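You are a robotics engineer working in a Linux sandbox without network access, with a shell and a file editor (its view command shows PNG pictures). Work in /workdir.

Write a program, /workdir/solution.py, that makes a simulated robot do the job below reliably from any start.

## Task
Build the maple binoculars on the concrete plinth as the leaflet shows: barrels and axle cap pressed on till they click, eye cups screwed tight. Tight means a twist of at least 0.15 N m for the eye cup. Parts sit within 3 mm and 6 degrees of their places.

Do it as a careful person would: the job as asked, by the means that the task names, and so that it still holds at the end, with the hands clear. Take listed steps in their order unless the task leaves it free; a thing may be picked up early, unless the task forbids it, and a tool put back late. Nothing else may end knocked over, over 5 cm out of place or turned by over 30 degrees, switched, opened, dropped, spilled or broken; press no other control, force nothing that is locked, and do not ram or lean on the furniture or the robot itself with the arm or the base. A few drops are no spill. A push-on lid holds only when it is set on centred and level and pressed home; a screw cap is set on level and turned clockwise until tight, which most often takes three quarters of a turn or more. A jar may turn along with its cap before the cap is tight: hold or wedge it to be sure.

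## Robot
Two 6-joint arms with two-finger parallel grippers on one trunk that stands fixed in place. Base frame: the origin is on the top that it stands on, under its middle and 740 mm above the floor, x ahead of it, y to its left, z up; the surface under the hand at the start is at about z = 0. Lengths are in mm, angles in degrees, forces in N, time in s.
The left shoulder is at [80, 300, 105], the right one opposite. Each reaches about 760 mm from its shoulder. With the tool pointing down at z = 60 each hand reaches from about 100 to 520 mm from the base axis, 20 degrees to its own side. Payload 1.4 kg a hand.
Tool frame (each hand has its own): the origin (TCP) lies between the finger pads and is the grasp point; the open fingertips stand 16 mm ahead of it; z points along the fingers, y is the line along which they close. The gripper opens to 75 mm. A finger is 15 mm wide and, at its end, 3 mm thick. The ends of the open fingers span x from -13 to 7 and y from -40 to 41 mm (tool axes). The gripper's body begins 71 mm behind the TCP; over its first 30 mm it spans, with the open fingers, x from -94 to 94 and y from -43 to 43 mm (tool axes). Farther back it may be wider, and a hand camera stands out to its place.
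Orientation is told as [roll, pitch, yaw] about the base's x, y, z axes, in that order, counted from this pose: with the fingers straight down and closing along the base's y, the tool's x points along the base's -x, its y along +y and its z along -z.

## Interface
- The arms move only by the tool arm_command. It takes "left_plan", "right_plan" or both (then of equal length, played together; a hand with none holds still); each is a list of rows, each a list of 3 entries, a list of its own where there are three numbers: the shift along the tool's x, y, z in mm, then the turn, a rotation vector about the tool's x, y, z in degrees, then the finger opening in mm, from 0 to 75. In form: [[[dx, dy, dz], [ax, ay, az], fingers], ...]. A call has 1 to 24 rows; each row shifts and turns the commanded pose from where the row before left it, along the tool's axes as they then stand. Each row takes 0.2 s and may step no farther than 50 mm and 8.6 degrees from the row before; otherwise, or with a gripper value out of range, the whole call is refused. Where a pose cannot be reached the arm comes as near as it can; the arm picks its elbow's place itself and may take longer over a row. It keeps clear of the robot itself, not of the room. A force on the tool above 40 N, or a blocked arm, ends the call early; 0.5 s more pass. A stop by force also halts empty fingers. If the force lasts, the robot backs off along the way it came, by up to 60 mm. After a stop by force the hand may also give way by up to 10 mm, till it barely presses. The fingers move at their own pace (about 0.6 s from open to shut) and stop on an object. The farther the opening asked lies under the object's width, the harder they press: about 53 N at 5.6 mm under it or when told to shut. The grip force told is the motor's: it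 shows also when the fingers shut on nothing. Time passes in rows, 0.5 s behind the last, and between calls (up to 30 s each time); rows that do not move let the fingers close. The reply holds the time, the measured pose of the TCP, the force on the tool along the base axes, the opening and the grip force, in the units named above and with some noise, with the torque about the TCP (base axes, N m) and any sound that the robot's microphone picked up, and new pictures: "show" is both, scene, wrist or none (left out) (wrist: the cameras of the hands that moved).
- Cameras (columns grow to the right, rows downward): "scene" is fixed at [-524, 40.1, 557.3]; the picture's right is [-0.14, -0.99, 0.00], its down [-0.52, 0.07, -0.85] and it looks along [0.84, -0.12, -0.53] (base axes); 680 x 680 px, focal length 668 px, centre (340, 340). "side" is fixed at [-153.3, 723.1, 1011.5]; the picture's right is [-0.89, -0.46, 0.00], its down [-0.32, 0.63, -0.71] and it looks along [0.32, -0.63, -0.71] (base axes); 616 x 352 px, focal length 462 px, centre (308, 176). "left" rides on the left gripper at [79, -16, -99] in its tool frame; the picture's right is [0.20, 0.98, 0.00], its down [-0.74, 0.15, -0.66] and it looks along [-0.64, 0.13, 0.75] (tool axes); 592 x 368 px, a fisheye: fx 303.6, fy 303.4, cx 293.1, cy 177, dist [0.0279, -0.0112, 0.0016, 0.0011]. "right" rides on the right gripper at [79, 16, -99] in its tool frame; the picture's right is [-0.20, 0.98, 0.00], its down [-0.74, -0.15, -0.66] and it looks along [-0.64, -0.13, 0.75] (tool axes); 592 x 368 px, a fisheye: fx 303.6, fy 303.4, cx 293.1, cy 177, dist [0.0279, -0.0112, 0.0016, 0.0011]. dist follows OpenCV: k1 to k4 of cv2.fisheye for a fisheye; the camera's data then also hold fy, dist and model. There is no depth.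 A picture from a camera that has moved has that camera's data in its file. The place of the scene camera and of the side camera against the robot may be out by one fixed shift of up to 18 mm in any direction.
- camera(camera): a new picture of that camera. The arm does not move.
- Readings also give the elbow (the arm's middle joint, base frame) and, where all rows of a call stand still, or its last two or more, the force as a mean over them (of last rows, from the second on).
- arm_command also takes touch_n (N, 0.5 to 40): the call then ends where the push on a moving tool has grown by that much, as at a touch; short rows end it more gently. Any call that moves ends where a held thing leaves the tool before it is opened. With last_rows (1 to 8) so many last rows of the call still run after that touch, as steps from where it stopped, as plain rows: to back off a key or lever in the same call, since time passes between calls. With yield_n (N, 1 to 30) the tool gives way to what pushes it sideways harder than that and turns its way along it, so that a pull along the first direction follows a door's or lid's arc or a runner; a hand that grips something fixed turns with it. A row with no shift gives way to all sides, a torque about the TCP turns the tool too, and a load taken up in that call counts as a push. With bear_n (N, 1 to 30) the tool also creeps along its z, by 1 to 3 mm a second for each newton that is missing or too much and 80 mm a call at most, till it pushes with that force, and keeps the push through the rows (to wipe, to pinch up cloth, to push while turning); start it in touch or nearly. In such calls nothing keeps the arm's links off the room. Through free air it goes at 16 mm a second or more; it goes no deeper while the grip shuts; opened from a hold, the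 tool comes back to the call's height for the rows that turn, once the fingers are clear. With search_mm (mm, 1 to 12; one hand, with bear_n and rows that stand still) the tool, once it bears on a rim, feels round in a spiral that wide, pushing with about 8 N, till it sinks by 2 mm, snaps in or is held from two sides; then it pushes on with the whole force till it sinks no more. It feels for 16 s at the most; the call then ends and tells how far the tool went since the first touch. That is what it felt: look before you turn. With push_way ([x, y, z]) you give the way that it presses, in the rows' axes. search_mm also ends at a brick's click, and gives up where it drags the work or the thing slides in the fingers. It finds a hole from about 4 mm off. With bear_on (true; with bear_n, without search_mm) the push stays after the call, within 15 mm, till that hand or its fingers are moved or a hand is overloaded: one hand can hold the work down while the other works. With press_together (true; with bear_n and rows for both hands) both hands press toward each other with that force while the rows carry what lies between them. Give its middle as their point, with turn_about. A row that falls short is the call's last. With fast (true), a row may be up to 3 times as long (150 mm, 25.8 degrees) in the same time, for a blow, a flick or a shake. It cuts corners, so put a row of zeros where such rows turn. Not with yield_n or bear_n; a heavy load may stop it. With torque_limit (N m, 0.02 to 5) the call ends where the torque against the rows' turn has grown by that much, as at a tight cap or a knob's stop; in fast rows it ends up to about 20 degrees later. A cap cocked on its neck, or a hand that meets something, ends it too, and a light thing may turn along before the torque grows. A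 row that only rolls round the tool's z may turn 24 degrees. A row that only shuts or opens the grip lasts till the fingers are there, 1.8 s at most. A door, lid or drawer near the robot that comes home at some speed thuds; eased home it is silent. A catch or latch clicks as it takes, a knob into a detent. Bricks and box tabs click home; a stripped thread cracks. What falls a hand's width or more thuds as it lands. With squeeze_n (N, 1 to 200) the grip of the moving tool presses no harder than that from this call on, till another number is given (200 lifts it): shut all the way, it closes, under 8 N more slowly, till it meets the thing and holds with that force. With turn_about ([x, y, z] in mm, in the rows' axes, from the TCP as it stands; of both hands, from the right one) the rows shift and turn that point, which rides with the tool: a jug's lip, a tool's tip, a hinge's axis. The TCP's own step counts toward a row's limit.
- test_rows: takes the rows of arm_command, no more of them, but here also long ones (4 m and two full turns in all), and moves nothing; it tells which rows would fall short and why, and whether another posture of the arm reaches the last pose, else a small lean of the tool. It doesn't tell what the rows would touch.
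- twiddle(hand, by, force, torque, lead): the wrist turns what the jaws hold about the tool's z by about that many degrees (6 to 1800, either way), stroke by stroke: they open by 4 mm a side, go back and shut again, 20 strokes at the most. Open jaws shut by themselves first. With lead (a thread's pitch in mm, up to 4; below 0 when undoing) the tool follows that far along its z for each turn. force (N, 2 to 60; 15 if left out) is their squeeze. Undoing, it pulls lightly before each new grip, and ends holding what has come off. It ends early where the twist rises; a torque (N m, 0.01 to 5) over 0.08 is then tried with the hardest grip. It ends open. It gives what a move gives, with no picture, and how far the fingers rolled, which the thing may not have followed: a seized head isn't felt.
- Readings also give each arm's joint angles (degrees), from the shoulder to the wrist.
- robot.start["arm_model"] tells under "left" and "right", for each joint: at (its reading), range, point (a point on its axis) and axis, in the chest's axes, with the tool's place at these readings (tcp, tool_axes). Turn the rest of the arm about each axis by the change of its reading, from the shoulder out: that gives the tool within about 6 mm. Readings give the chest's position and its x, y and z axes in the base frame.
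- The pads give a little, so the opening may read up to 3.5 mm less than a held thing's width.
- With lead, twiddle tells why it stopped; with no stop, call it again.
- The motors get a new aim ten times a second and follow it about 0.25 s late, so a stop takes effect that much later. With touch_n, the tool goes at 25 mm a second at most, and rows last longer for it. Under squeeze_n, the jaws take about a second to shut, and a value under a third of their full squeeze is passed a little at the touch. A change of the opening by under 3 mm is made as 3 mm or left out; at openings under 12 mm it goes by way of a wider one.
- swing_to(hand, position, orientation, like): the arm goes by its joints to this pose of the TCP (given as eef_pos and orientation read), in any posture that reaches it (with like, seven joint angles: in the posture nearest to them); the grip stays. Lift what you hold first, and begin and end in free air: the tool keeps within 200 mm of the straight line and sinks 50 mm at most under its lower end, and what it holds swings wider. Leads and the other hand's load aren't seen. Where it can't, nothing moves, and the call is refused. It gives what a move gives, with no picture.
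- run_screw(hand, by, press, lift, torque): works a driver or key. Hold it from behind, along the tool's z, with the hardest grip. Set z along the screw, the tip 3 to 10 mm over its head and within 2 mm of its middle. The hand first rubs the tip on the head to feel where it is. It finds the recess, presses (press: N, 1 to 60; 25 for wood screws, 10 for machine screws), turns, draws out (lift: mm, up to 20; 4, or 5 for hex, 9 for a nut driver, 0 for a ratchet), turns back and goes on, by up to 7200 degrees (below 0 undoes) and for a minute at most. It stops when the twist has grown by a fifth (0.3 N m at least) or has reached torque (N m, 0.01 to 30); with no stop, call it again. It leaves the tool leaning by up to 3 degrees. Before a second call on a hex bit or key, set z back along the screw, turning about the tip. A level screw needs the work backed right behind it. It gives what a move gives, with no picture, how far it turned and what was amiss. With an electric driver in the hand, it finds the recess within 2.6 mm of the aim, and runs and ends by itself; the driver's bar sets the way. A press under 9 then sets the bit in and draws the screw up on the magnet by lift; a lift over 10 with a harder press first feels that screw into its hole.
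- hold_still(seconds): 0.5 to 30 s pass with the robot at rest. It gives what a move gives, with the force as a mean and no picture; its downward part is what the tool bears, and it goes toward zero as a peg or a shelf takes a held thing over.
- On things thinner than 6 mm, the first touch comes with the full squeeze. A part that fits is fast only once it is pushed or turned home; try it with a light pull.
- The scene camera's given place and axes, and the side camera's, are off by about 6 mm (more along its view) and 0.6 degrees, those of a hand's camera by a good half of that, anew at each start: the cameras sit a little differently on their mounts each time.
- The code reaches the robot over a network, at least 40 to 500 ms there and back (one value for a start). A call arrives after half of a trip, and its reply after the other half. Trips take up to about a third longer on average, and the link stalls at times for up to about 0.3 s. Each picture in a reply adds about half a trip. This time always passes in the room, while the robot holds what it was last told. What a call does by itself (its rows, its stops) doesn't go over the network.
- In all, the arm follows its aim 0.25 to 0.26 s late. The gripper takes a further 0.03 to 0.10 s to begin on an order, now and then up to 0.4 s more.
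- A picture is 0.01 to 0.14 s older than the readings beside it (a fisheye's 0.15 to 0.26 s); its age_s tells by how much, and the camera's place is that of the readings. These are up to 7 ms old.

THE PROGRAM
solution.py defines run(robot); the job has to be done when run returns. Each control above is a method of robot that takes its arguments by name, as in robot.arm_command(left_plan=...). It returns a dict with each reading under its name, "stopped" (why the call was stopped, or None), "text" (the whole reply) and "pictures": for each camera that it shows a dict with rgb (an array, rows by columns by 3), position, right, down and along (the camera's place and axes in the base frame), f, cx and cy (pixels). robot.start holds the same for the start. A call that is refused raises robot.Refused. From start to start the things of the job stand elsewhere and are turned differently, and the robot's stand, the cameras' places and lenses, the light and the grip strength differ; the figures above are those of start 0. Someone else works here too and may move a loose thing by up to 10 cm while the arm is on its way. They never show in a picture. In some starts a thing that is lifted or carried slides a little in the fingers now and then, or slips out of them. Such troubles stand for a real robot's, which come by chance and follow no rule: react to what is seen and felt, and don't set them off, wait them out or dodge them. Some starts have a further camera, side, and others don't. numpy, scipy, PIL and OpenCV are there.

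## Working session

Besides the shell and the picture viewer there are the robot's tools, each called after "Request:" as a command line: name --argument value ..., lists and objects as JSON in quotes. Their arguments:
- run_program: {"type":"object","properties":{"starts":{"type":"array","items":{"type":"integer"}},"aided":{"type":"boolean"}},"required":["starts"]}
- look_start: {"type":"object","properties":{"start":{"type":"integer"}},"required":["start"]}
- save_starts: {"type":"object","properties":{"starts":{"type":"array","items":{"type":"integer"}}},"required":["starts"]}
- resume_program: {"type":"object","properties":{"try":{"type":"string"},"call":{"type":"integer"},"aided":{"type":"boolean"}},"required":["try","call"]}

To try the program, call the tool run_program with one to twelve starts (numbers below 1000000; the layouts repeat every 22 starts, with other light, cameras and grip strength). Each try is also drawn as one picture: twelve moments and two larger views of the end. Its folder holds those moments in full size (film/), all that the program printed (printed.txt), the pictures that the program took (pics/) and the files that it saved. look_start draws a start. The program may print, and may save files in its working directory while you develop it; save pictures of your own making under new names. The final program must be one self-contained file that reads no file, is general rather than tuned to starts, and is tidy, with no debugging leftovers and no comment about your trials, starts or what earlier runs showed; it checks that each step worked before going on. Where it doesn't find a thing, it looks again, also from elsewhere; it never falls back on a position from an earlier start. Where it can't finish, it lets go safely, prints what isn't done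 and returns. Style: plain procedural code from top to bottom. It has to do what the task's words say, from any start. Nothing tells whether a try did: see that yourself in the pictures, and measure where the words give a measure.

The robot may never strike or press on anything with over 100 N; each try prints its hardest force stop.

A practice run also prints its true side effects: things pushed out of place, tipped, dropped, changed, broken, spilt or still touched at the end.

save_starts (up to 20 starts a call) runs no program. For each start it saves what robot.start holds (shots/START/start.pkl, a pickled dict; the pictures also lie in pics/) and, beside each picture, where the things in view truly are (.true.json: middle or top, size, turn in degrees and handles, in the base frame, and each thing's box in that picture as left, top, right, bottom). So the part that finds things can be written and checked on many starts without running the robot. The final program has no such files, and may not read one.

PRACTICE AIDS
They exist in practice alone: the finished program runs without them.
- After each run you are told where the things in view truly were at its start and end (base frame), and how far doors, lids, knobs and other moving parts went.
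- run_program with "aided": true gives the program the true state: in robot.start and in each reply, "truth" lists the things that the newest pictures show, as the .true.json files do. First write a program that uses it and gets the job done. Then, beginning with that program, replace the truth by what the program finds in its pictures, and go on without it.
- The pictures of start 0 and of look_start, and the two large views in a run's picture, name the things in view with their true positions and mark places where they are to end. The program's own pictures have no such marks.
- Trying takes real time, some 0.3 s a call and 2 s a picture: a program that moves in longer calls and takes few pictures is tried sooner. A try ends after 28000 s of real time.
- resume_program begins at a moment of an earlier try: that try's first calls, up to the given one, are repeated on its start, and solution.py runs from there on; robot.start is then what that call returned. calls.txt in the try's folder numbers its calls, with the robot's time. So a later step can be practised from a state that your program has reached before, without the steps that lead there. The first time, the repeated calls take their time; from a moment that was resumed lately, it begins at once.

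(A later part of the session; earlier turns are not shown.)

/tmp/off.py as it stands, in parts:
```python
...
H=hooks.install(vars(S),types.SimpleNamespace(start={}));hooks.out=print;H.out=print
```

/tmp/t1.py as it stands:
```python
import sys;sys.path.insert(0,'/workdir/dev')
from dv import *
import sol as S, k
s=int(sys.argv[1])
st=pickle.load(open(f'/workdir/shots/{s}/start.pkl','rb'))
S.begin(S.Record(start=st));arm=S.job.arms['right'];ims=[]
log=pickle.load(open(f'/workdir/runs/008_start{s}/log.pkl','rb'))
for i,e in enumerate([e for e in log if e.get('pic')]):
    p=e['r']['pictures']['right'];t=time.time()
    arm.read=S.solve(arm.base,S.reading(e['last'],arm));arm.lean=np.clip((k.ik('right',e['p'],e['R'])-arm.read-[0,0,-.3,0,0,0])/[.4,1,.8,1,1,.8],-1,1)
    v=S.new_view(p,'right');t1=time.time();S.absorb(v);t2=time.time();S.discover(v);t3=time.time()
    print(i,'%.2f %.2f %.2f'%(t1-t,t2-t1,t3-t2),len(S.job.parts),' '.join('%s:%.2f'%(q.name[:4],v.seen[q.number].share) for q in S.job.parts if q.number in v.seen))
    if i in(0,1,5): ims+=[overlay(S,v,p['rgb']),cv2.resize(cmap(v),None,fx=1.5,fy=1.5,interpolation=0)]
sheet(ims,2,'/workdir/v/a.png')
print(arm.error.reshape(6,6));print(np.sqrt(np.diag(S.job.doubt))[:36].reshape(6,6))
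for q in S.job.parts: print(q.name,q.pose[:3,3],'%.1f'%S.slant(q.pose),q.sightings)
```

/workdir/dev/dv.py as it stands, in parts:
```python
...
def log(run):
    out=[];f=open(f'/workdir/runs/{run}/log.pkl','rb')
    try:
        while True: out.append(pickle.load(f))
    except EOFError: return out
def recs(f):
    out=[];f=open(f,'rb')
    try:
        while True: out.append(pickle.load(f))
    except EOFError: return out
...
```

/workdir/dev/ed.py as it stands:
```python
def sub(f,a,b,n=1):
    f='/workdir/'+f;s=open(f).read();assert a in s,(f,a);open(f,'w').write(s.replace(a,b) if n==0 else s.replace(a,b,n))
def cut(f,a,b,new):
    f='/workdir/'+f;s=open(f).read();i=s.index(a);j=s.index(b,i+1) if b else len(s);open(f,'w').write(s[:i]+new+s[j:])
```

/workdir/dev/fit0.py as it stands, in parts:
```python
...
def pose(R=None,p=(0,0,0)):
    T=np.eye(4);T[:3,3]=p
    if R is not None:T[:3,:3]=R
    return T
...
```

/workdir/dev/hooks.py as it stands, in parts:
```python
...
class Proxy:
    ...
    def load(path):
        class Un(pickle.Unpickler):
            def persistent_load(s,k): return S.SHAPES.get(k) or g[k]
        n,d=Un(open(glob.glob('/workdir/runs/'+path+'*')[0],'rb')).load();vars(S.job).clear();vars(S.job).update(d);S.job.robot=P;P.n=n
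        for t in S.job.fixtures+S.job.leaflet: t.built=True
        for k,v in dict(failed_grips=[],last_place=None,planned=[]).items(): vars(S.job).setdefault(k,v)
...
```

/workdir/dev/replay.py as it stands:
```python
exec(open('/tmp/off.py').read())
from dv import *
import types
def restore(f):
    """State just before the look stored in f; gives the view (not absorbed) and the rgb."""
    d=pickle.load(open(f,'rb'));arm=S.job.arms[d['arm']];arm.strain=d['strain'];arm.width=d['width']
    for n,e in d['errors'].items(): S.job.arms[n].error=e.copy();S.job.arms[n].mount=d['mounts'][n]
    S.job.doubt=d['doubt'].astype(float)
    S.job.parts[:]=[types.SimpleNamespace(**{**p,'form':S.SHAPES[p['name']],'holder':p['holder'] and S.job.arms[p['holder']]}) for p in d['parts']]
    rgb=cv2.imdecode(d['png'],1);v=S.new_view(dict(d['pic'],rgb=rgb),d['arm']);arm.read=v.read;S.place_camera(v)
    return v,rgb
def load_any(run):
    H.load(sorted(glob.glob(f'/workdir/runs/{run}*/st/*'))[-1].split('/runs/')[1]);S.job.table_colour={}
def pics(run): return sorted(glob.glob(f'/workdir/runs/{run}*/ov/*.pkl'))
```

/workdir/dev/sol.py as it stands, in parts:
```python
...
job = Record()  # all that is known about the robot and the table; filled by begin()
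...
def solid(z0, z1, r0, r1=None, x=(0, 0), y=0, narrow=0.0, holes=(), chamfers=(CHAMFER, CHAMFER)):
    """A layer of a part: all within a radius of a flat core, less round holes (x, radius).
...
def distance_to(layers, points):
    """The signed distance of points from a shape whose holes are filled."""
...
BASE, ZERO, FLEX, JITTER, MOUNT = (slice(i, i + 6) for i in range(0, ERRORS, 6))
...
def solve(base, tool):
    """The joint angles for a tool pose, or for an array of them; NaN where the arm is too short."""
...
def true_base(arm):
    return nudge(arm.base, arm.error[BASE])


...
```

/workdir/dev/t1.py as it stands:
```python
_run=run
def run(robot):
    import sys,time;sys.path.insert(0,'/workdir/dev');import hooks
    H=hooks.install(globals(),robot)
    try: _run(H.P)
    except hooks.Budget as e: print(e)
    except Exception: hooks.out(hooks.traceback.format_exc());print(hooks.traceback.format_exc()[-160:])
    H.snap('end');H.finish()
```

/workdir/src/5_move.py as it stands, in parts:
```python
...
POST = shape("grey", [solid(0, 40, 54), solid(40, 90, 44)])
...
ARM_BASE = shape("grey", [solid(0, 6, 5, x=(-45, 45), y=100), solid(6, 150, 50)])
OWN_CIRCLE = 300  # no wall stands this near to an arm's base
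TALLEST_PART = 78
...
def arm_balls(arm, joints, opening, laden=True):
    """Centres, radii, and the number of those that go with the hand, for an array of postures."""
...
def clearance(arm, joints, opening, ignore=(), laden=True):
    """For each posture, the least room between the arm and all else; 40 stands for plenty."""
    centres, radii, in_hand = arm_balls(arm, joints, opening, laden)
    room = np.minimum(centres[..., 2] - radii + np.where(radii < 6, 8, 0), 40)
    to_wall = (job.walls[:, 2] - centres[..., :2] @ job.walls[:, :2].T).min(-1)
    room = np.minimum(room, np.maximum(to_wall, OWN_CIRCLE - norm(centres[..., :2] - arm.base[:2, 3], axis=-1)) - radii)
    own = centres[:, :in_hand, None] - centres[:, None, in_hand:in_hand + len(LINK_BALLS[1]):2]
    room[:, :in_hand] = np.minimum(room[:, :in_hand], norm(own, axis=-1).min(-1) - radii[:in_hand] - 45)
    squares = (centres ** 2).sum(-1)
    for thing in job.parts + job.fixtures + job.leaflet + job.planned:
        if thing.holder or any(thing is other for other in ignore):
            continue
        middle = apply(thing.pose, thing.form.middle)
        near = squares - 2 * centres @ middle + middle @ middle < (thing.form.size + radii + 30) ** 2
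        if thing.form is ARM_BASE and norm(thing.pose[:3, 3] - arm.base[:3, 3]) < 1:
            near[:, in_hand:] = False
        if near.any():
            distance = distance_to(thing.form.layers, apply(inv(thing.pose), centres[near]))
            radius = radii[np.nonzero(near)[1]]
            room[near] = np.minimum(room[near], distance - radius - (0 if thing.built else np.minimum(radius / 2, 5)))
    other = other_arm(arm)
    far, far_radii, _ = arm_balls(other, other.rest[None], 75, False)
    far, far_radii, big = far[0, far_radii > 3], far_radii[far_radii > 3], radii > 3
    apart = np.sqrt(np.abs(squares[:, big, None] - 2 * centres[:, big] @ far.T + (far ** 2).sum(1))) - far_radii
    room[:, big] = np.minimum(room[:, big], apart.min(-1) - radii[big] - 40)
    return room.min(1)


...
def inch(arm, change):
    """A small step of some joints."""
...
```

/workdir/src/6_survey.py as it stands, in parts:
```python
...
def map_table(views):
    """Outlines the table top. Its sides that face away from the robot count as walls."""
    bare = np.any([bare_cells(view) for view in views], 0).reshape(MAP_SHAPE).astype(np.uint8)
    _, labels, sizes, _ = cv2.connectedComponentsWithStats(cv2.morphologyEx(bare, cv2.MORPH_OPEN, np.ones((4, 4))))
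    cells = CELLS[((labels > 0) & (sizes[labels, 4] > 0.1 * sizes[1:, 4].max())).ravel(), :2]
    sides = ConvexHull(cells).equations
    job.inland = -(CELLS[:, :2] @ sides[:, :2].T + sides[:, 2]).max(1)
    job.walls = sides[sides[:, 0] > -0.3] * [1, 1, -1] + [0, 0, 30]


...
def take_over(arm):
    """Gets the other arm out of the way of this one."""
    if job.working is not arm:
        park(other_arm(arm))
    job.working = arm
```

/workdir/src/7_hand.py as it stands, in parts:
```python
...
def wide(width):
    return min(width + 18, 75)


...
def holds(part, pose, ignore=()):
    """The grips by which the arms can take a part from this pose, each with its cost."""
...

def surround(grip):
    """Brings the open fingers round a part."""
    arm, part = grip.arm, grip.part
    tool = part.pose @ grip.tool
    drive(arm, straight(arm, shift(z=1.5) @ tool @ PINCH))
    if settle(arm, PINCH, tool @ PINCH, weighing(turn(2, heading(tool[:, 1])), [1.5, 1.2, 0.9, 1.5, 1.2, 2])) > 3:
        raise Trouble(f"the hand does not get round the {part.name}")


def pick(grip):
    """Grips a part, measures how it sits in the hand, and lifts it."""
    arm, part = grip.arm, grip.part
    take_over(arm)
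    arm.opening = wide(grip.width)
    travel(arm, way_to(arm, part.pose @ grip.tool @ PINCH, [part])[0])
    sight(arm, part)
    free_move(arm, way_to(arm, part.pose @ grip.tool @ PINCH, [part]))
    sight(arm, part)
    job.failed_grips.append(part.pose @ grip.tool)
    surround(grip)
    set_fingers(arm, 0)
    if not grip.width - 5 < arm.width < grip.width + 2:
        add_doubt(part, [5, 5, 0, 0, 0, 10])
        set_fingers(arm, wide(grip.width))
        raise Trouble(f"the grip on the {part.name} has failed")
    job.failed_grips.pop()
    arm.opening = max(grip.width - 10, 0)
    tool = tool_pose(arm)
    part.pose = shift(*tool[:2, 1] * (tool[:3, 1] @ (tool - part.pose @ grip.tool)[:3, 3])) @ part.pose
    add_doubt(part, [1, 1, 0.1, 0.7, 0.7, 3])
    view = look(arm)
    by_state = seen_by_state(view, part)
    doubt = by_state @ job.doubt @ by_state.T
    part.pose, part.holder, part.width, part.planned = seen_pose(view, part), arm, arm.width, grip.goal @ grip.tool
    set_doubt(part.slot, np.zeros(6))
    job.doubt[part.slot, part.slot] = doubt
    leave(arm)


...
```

```bash
cd /workdir; python3 - <<'EOF'
import sys;sys.path.insert(0,'dev')
from ed import *
f='src/5_move.py'
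sub(f,'OWN_CIRCLE = 300','''KEEP_OUT = [solid(0, 60, 47, y=72), solid(60, 80, 36, y=72)]  # round an arm's base; the robot goes no nearer
OWN_CIRCLE = 300''')
sub(f,'''    squares = (centres ** 2).sum(-1)
''','''    as_read = arm_balls(arm, joints - arm.error[ZERO], opening, False)
    bare = as_read[0][:, :as_read[2]] - arm.error[:3]
    allowed = np.minimum(distance_to(KEEP_OUT, bare - arm.base[:3, 3]), distance_to(POST.layers, bare) - 8)
    room[:, :as_read[2]] = np.minimum(room[:, :as_read[2]], allowed - radii[:as_read[2]])
    squares = (centres ** 2).sum(-1)
''')
sub('src/6_survey.py',"job.walls = sides[sides[:, 0] > -0.3] * [1, 1, -1] + [0, 0, 30]","job.walls = sides[sides[:, 0] > -0.3] * [1, 1, -1] - [0, 0, 5]")
f='src/7_hand.py'
sub(f,'''    job.failed_grips.append(part.pose @ grip.tool)
    surround(grip)''','''    surround(grip)''')
sub(f,'''    take_over(arm)
    arm.opening = wide(grip.width)
''','''    job.failed_grips.append(part.pose @ grip.tool)
    take_over(arm)
    arm.opening = wide(grip.width)
''')
EOF
./build.py dev/t1.py; cat > /tmp/c7.py <<'EOF'
exec(open('/workdir/dev/replay.py').read())
for run,f in (('028_start1','0428_pick'),('028_start18','0063_move_nearer'),('028_start8','0057_move_nearer')):
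    H.load(run+'/st/'+f);job=S.job;arm=job.arms['right'];job.failed_grips=[]
    p=min([p for p in job.parts if not p.built],key=lambda p:S.norm(p.pose[:2,3]-{'028_start1':[71,-155],'028_start18':[191,-287],'028_start8':[224,-479]}[run]))
    print(run,p.name,[(w.arm.name,len(w.cost),w.cost.min().round(1),S.solve(S.true_base(w.arm),p.pose@w.tools[w.cost.argmin()]).round()) for w in S.holds(p,p.pose)])
    q=np.array({'028_start1':[96,-28,149,55,24,81],'028_start18':[61,-13,148,62,22,-52],'028_start8':[-74,-34,160,18,-39,-22]}[run],float)
    print(S.clearance(arm,q[None],60,[p]),arm.error[:12])
EOF
python3 /tmp/c7.py; sed -n '/412\]   pick/,$p' runs/028_start9/log.txt | head; python3 - <<'EOF'
import sys;sys.path.insert(0,'/workdir/dev')
from dv import *
for run,a,b in (('028_start9',415,423),('028_start21',189,196),('028_start21',309,316),('028_start21',433,440)):
    print(run);ins={r[0]:r for r in recs(f'/workdir/runs/{run}/inch.pkl')}
    for n,name,kw,r in log(run):
        if a<=n<=b and name!='camera':
            print(n,np.array(r['right_eef_pos']),r['right_force'],np.delete(r['right_joint angles'],2),*( ['want',ins[n][4],'got',ins[n][5]] if n in ins else []))
EOF
```

```text
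2233 lines
028_start1 focus ring [('right', 7, np.float64(2.5), array([ 78., -12., 141.,  52.,  -1.,  18.])), ('left', 10, np.float64(2.5), array([-87.,  30.,  91.,  35.,   8.,  16.]))]
[-16.11] [-3.78 -5.39  0.12 -0.21 -0.72 -0.   -0.87  0.11  0.06 -1.15 -1.97 -0.36]
028_start18 barrel [('right', 65, np.float64(1.8), array([-17., -11., 141.,  63., -11.,  45.]))]
[-9.5] [-3.35 -2.05  0.02 -0.23 -0.92 -0.   -0.67  0.35  0.1  -0.49 -3.13  1.38]
028_start8 barrel [('right', 51, np.float64(1.2), array([-48., -10., 133.,  44.,  -3., -13.]))]
[-23.27] [ 0.56 -2.   -0.5  -0.1  -0.78 -0.   -0.3   0.16  0.55 -1.04 -0.63 -2.07]
[412]   pick right prism housing6 at [430. 240.] slant 0 w 7 cost 15.6 tilt 49 q [53. 59. 44. 28. -6. -5.] -> [  52. -632.    0.] slant 0 q [-104.  -10.  140.    5.  -23.  -22.]
[414]    look r 18  hou6:92
[416]    look r 18  hou6:99 rin16:92
[423]    settle 6 steps [-4.52  0.74 -2.41 -0.04  0.21  0.36] -> [-1.08 -1.91 -8.68 -0.31  0.18 -0.29] 9.8
[423] PRINT Trying again: the hand does not get round the prism housing.
[423] PRINT dev budget
028_start9
415 [446.6 221.2  68.1] [3.6, 3.6, 0.3] [52.4 57.4 44.2 28.8 84.2 -6.9]
417 [448.7 225.3  62.1] [3.2, 3.6, 0.9] [52.5 59.  42.7 28.4 84.4 -6.7]
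418 [447.6 225.9  63.7] [-7.2, -8.7, -4.1] [52.6 59.1 42.1 29.2 84.3 -6.8] want [ 0.31  0.    0.18  0.39 -0.16  0.  ] got [ 0.14  0.   -0.57  0.79 -0.11  0.  ]
419 [445.1 224.5  57.6] [-5.1, -7.4, -2.7] [52.7 59.  43.  29.1 84.3 -6.8] want [ 0.18  0.    0.74 -0.36 -0.05  0.  ] got [ 0.13  0.    0.94 -0.11 -0.    0.  ]
420 [446.7 226.   62.6] [1.8, 3.2, 1.5] [52.7 59.  42.3 29.  84.3 -6.8] want [ 0.    0.   -0.17 -0.29 -0.19  0.  ] got [ 0.    0.   -0.73 -0.1   0.02  0.  ]
421 [447.  227.7  67.2] [-7.4, -10.1, -2.3] [52.7 59.1 41.4 29.4 84.1 -6.7] want [ 0.    0.    0.47  0.   -0.2   0.  ] got [ 0.    0.   -0.93  0.41 -0.22  0.  ]
422 [447.1 227.5  67.4] [2.4, 2.6, 0.7] [52.7 59.  41.5 29.4 84.  -6.8] want [ 0.    0.    1.45 -0.53  0.   -0.05] got [-0.   -0.11  0.1   0.01 -0.11 -0.11]
423 [447.2 227.4  67.3] [2.2, 3.7, 2.0] [52.7 59.  41.6 29.4 84.  -6.8] want [ 0.    0.    1.58 -0.72  0.1   0.04] got [0.   0.01 0.09 0.01 0.01 0.01]
028_start21
190 [ 667.8 -332.4   32.2] [6.4, -0.4, 0.9] [-3.4 56.7 47.5 37.2 87.9 -3.3]
191 [ 665.7 -332.3   31. ] [1.1, 0.1, -0.3] [-3.4 56.7 47.7 37.6 87.9 -3.4] want [ 0.    0.   -0.36  1.05  0.12  0.  ] got [-0.01 -0.04  0.25  0.36  0.01 -0.1 ]
192 [ 662.2 -332.2   30.2] [8.6, -0.3, 1.5] [-3.4 55.8 49.4 37.1 87.9 -3.4] want [ 0.   -0.25  0.    0.21  0.    0.  ] got [ 0.   -0.93  1.76 -0.5   0.    0.  ]
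193 [ 667.9 -332.9   33.3] [0.7, -0.1, -0.5] [-3.4 55.8 49.5 35.4 88.  -3.3] want [ 0.    0.   -0.3  -0.49  0.1   0.14] got [ 0.    0.    0.05 -1.73  0.1   0.1 ]
194 [ 664.9 -332.9   29.9] [-0.5, 0.0, -1.5] [-3.4 55.8 49.8 35.8 88.  -3.3] want [ 0.    0.   -0.33  1.19  0.    0.07] got [ 0.   -0.    0.3   0.43 -0.    0.  ]
195 [ 665.3 -333.    30.4] [9.1, 0.1, 1.3] [-3.4 55.8 49.7 35.8 88.  -3.3] want [ 0.   -0.29  0.    0.25  0.    0.07] got [ 0.    0.01  0.    0.04  0.   -0.01]
196 [ 662.7 -333.1   27.1] [11.7, 0.0, 2.8] [-3.4 55.7 50.4 35.9 88.  -3.3] want [ 0.   -0.31  0.    0.21  0.    0.07] got [ 0.   -0.1   0.73  0.11  0.    0.  ]
028_start21
310 [314.5 -11.   30.5] [1.0, 0.6, 0.8] [ 49.4  23.6  96.5  56.1 106.5  91.2]
311 [312.6 -13.   27.8] [-0.9, -0.3, 0.4] [ 49.4  23.7  97.   56.1 106.5  91.2] want [ 0.    0.    1.16 -0.29  0.15  0.06] got [-0.02  0.09  0.53 -0.03  0.   -0.01]
312 [313.4 -12.6  27.6] [-2.6, -3.1, -0.2] [ 49.3  23.7  97.1  55.8 106.5  91.2] want [ 0.    0.    0.52 -0.16  0.1   0.05] got [ 0.    0.    0.11 -0.31 -0.01 -0.  ]
313 [312.3 -13.8  27.3] [-4.4, -5.3, -0.1] [ 49.4  23.7  97.   56.2 106.5  91.2] want [0.   0.   0.42 0.13 0.11 0.  ] got [ 0.    0.   -0.1   0.43 -0.    0.  ]
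314 [313.1 -13.3  27.6] [-3.5, -5.2, -2.2] [ 49.4  23.7  97.1  56.  106.7  91.4] want [ 0.    0.    0.52 -0.28  0.11  0.06] got [ 0.    0.    0.1  -0.22  0.22  0.21]
315 [312.7 -12.8  27.6] [-4.1, -4.3, -1.4] [ 49.5  23.7  97.1  56.  106.6  91.4] want [ 0.    0.    0.4   0.   -0.11  0.  ] got [ 0.    0.    0.    0.   -0.11  0.  ]
316 [313.  -13.1  27.7] [-3.3, -4.3, -0.8] [ 49.4  23.7  97.   56.  106.6  91.4] want [0.  0.  0.4 0.  0.  0. ] got [ 0.   0.  -0.1  0.   0.   0. ]
028_start21
434 [272.8 238.5  39.1] [-2.1, -3.4, -1.8] [ 60.   49.5  63.3  32.2  48.7 -48.7]
435 [272.6 239.4  37.4] [-0.6, -1.2, -1.4] [ 60.1  49.5  63.7  31.4  49.  -48.1] want [ 0.71  0.    0.89 -1.21  0.44  1.12] got [ 0.12  0.03  0.35 -0.74  0.31  0.63]
436 [267.1 241.3  37.5] [-1.2, -0.7, -1.1] [ 60.7  49.5  63.7  31.4  49.  -47.9] want [0.56 0.25 0.   0.   0.   0.48] got [ 0.82 -0.01  0.    0.    0.    0.22]
437 [268.9 241.   36.9] [-2.5, -3.1, -0.4] [ 60.7  49.6  63.6  31.4  49.6 -47.8] want [0.   0.   0.19 0.   0.93 0.46] got [-0.09  0.12 -0.1   0.    0.56  0.09]
438 [267.8 238.8  33.2] [-2.2, -1.5, -1.3] [ 60.6  49.6  64.3  31.4  49.7 -47.6] want [0.   0.   0.19 0.   0.06 0.39] got [0.   0.   0.72 0.   0.15 0.22]
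439 [275.  240.8  41.3] [4.2, 6.1, 2.2] [ 59.9  49.5  63.1  31.3  48.9 -47.5] want [-0.12  0.   -0.37 -0.27 -0.48  0.23] got [-0.9   0.   -1.25 -0.09 -0.84  0.1 ]
440 [271.6 237.3  34.5] [-2.1, -3.9, -1.4] [ 60.   49.5  64.3  31.3  48.8 -47.6] want [ 0.74  0.    0.92 -0.21  0.24  0.08] got [ 0.15 -0.    1.25 -0.01 -0.07 -0.1 ]
```

```bash
cd /workdir; ls; wc -l src/*; cat build.py; cat dev/t1.py; cat dev/hooks.py
```

```text
build.py
dev
kin0.py
mp.py
pics
runs
shots
solution.py
src
start0
t.py
tl.py
v
  241 src/1_base.py
  153 src/2_arm.py
  415 src/3_see.py
  134 src/4_find.py
  296 src/5_move.py
  239 src/6_survey.py
  269 src/7_hand.py
  376 src/8_build.py
  109 src/9_run.py
 2232 total
#!/usr/bin/env python3
# usage: build.py [devtail.py]  -> solution.py (and dev/sol.py without the tail)
import glob,sys
src=''.join(open(f).read() for f in sorted(glob.glob('/workdir/src/[0-9]*.py')))
open('/workdir/dev/sol.py','w').write(src)
if len(sys.argv)>1:
    if sys.argv[1]=='final': open('/workdir/solution.py','w').write(src)
    else: open('/workdir/solution.py','w').write(src+''.join('\n\n'+open(f).read() for f in sys.argv[1:]))
print(len(src.split('\n')),'lines')
_run=run
def run(robot):
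    import sys,time;sys.path.insert(0,'/workdir/dev');import hooks
    H=hooks.install(globals(),robot)
    try: _run(H.P)
    except hooks.Budget as e: print(e)
    except Exception: hooks.out(hooks.traceback.format_exc());print(hooks.traceback.format_exc()[-160:])
    H.snap('end');H.finish()
"""Development hooks: wraps functions of the solution's namespace for logging. Not part of the final program."""
import sys,pickle,time,json,os,traceback;sys.path.insert(0,'/workdir/dev')
from dv import *
import types,builtins
class Budget(Exception): pass
class NS:
    def __init__(s,g): s.__dict__=g
def out(*a): print(*a,file=open('log.txt','a'))
class Proxy:
    def __init__(s,robot): s._r=robot;s.start=robot.start;s.n=0;s.pics=0;s.clock=robot.start.get('clock',0);s.last=robot.start;s.rgb=None;s.notes=[];s.truth=None
    def __getattr__(s,name):
        f=getattr(s._r,name)
        if name=='Refused': return f
        def call(**kw):
            s.n+=1
            try: r=f(**kw)
            except Exception as e: out('   #%d %s REFUSED %s'%(s.n,name,e));s.notes.append('#%d refused %s'%(s.n,str(e)[:80]));raise
            pickle.dump((s.n,name,kw,{k:v for k,v in r.items() if k!='pictures'}),open('log.pkl','ab'))
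            if 'clock' in r: s.clock=r['clock'];s.last=r
            if name=='camera': s.pics+=1;s.pic=list(r['pictures'].values())[0];s.rgb=s.pic['rgb'];s.truth=r.get('truth')
            ex=[l for l in r['text'].split('\n') if l and not l.startswith(('left_','right_','clock','chest','right joints','left joints','picture','Picture','truth'))]
            if name not in('camera',) and (ex or r['stopped']):
                t='#%d %s %s'%(s.n,r['stopped'] or '',' | '.join(ex)[:300]);out('   !!',t)
                if 'leant' in t or r['stopped']: s.notes.append(t[:120])
            return r
        return call
SKIP=('robot',)
def install(g,robot,save=True,trace=()):
    S=NS(g);P=Proxy(robot);t0=time.time();H=types.SimpleNamespace(S=S,P=P,tag='',looks=0,verbose=True,out=out,depth=0)
    def say(*a): out('[%d]'%P.n+' '*H.depth,*a)
    H.say=say
    def snap(name):
        d={k:v for k,v in vars(S.job).items() if k not in SKIP}
        forms={id(v):k for k,v in list(S.SHAPES.items())+[(k,v) for k,v in g.items() if isinstance(v,types.SimpleNamespace) and hasattr(v,'layers')]}
        class Pk(pickle.Pickler):
            def persistent_id(s,o): return forms.get(id(o))
        os.makedirs('st',exist_ok=True);Pk(open(f'st/{P.n:04d}_{name}.pkl','wb')).dump((P.n,d))
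    H.snap=snap
    def load(path):
        class Un(pickle.Unpickler):
            def persistent_load(s,k): return S.SHAPES.get(k) or g[k]
        n,d=Un(open(glob.glob('/workdir/runs/'+path+'*')[0],'rb')).load();vars(S.job).clear();vars(S.job).update(d);S.job.robot=P;P.n=n
        for t in S.job.fixtures+S.job.leaflet: t.built=True
        for k,v in dict(failed_grips=[],last_place=None,planned=[]).items(): vars(S.job).setdefault(k,v)
    H.load=load
    look=g['look']
    def look2(arm,*a,**k):
        H.looks+=1
        if P.n>H.max_calls: raise Budget('dev calls')
        if save:
            pre=dict(arm=arm.name,strain=arm.strain,width=arm.width,errors={n:a_.error.copy() for n,a_ in S.job.arms.items()},doubt=S.job.doubt.astype(np.float32),call=P.n+1,
                     parts=[{**vars(p),'form':None,'holder':p.holder and p.holder.name} for p in S.job.parts],mounts={n:a_.mount for n,a_ in S.job.arms.items()})
        h=S.held_by(arm);hp=h and h.pose
        v=look(arm,*a,**k)
        if save:
            os.makedirs('ov',exist_ok=True);pre['pic']={k:x for k,x in P.pic.items() if k!='rgb'};pre['png']=cv2.imencode('.png',P.rgb)[1];pre['truth']=P.truth
            pickle.dump(pre,open('ov/%04d.pkl'%P.n,'wb'))
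            im=overlay(S,v,P.rgb,1.5);cv2.putText(im,'%d %s %s'%(P.n,arm.name,H.tag),(3,14),0,.5,(0,255,255));cv2.imwrite('ov/%04d.jpg'%P.n,im,[1,90])
        t=''
        if h:
            M=np.kron(np.eye(2),S.mount(arm)[:3,:3]);t='HELD lost'
            if h.number in v.seen: t='HELD %d%% step %s'%(100*v.seen[h.number].share,M@v.seen[h.number].step)+(' SLID' if S.norm(S.gap(hp,h.pose))>1e-9 else '')
        if H.verbose: say('look',arm.name[0],len(S.job.parts),t,' '.join('%s%d:%.0f'%(q.name.split()[-1][:3],q.number,100*v.seen[q.number].share) for q in S.job.parts if q.number in v.seen and (q.built or q.number==0 or S.norm(v.seen[q.number].pose[:3,3])<200)))
        return v
    g['look']=look2
    def parts():
        for q in sorted(S.job.parts,key=lambda q:q.name): w=S.world_pose(q);out('   ',q.number,q.name,w[:3,3],'slant %.1f'%S.slant(w),'yaw %.0f'%S.heading(w[:,2 if S.slant(w)>45 else 0]),'built'*q.built)
    H.parts=parts
    def wrap(name,before=None,after=None,snapshot=False):
        if name not in g: return
        f=g[name]
        def w(*a,**k):
            if snapshot: snap(name)
            if before: say(name,before(*a,**k))
            H.depth+=1
            try: r=f(*a,**k)
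            finally: H.depth-=1
            if after: say(name,'->',after(r,*a,**k))
            return r
        g[name]=w
    H.wrap=wrap
    def rel(arm):
        p=S.held_by(arm);st=getattr(H,'step',None)
        if not p or not st: return ''
        pl,d=S.seat(st);e=S.gap(pl,S.world_pose(p));w=S.world_pose(p);A=cam_axes(arm,pl)
        return 'al/ac %s over-top %.1f over-seat %.1f tilt %s yaw %.1f F %s w %.1f'%(A@e[:2],e[2]-d,e[2],A@w[:2,2]/S.DEG,S.off_seat(p,st)[3],P.last[arm.name+'_force'],arm.width)
    def cam_axes(arm,pl):
        u=S.unit((pl-S.tool_pose(arm)@S.mount(arm))[:2,3]);return np.array([u,[-u[1],u[0]]])
    H.rel=rel
    def st(arm,step,*a,**k): H.step=step;H.tag=step.name;return step.name
    def pk(grip):
        arm,part=grip.arm,grip.part;H.tag='pick '+part.name;H.step=None;T=part.pose@grip.tool
        return '%s %s%d at %s slant %.0f w %.0f cost %.1f tilt %.0f q %s -> %s slant %.0f q %s'%(arm.name,part.name,part.number,part.pose[:2,3].round(),S.slant(part.pose),grip.width,grip.cost,-np.arcsin(T[2,0])/S.DEG,S.solve(S.true_base(arm),T).round(),grip.goal[:3,3].round(),S.slant(grip.goal),S.solve(S.true_base(arm),grip.goal@grip.tool).round())
    wrap('pick',pk,lambda r,grip:'width %.1f in hand off plan %s'%(grip.arm.width,S.gap(S.inv(grip.tool),S.in_hand(grip.part))),True)
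    wrap('move_nearer',lambda step,part:part.name,lambda r,step,part:'%s slant %.1f'%(part.pose[:3,3],S.slant(part.pose)),True)
    wrap('carry_out',lambda step:'=== %d %s cpu %.0f real %.0f'%(step.number,step.name,time.process_time(),time.time()-t0),lambda r,step:'PLACED %s %s slant %.1f'%(step.name,S.off_seat(step.part,step),S.slant(step.part.pose)) if r else '',True)
    wrap('label_sign',None,lambda r,v:'%.1f'%r)
    wrap('screw_tight',lambda p:'',None,True);wrap('best_stroke',None,lambda r,p:'%s tilt %d yaws %s cost %.1f'%(r.arm.name,r.tilt,r.yaws[[0,-1]],r.cost))
    wrap('turn_through',None,lambda r,arm,p:'felt %s w %.1f grip %s'%(np.array(r),arm.width,P.last[arm.name+'_grip_force']))
    wrap('search',lambda *a,**k:str(S.lacking()));wrap('set_aside',lambda a:'',None,True);wrap('survey',None,lambda r:(H.parts(),'')[1])
    H.budget=3;H.max_calls=1800
    def print2(*a):
        say('PRINT',*a);builtins.print(P.n,*a)
        if 'Trying again' in str(a[0]):
            H.budget-=1
            if H.budget==0: raise Budget('dev budget')
    g['print']=print2
    wrap('put_on',st,None,True)
    wrap('engage',st,lambda r,arm,*a,**k:rel(arm),True)
    wrap('line_up',None,lambda r,arm,step,spin,o:'PECK want %s got %s yaw %.2f %.2f'%(*[cam_axes(arm,S.seat(step)[0])@S.seat(step)[0][:2,:2]@x[:2] for x in(o,r)],o[3],r[3]))
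    for n in('dip','slide_home','press_home'): wrap(n,None,lambda r,arm,*a,**k:rel(arm)+' %s'%(r or ''))
    f_settle=g['settle']
    def settle(arm,point,goal,weights,*a,**k):
        n=P.n;m0=S.gap(S.tool_pose(arm)@point,goal);r=f_settle(arm,point,goal,weights,*a,**k)
        say('settle %d steps'%(P.n-n),m0,'->',S.gap(S.tool_pose(arm)@point,goal),'%.1f'%r);return r
    g['settle']=settle
    f_inch=g['inch']
    def inch(arm,change,*a,**k):
        q=arm.read.copy();kk=arm.kick.copy();r=f_inch(arm,change,*a,**k)
        pickle.dump((P.n,H.tag,q,kk,change,arm.read-q,arm.lag.copy()),open('inch.pkl','ab'));return r
    g['inch']=inch
    f_amend=g['amend']
    def amend(arm,now,goal,weights):
        q=arm.read.copy();f_amend(arm,now,goal,weights)
        if H.verbose>1: say('  amend',S.gap(now,goal),'%.1f'%S.norm(weights@S.gap(now,goal)),'dq',arm.read-q)
    g['amend']=amend;H.step=None
    def finish():
        builtins.print('calls',P.n,'looks',H.looks,'real %.0f cpu %.0f'%(time.time()-t0,time.process_time()),P.notes[:8])
    H.finish=finish
    return H
```

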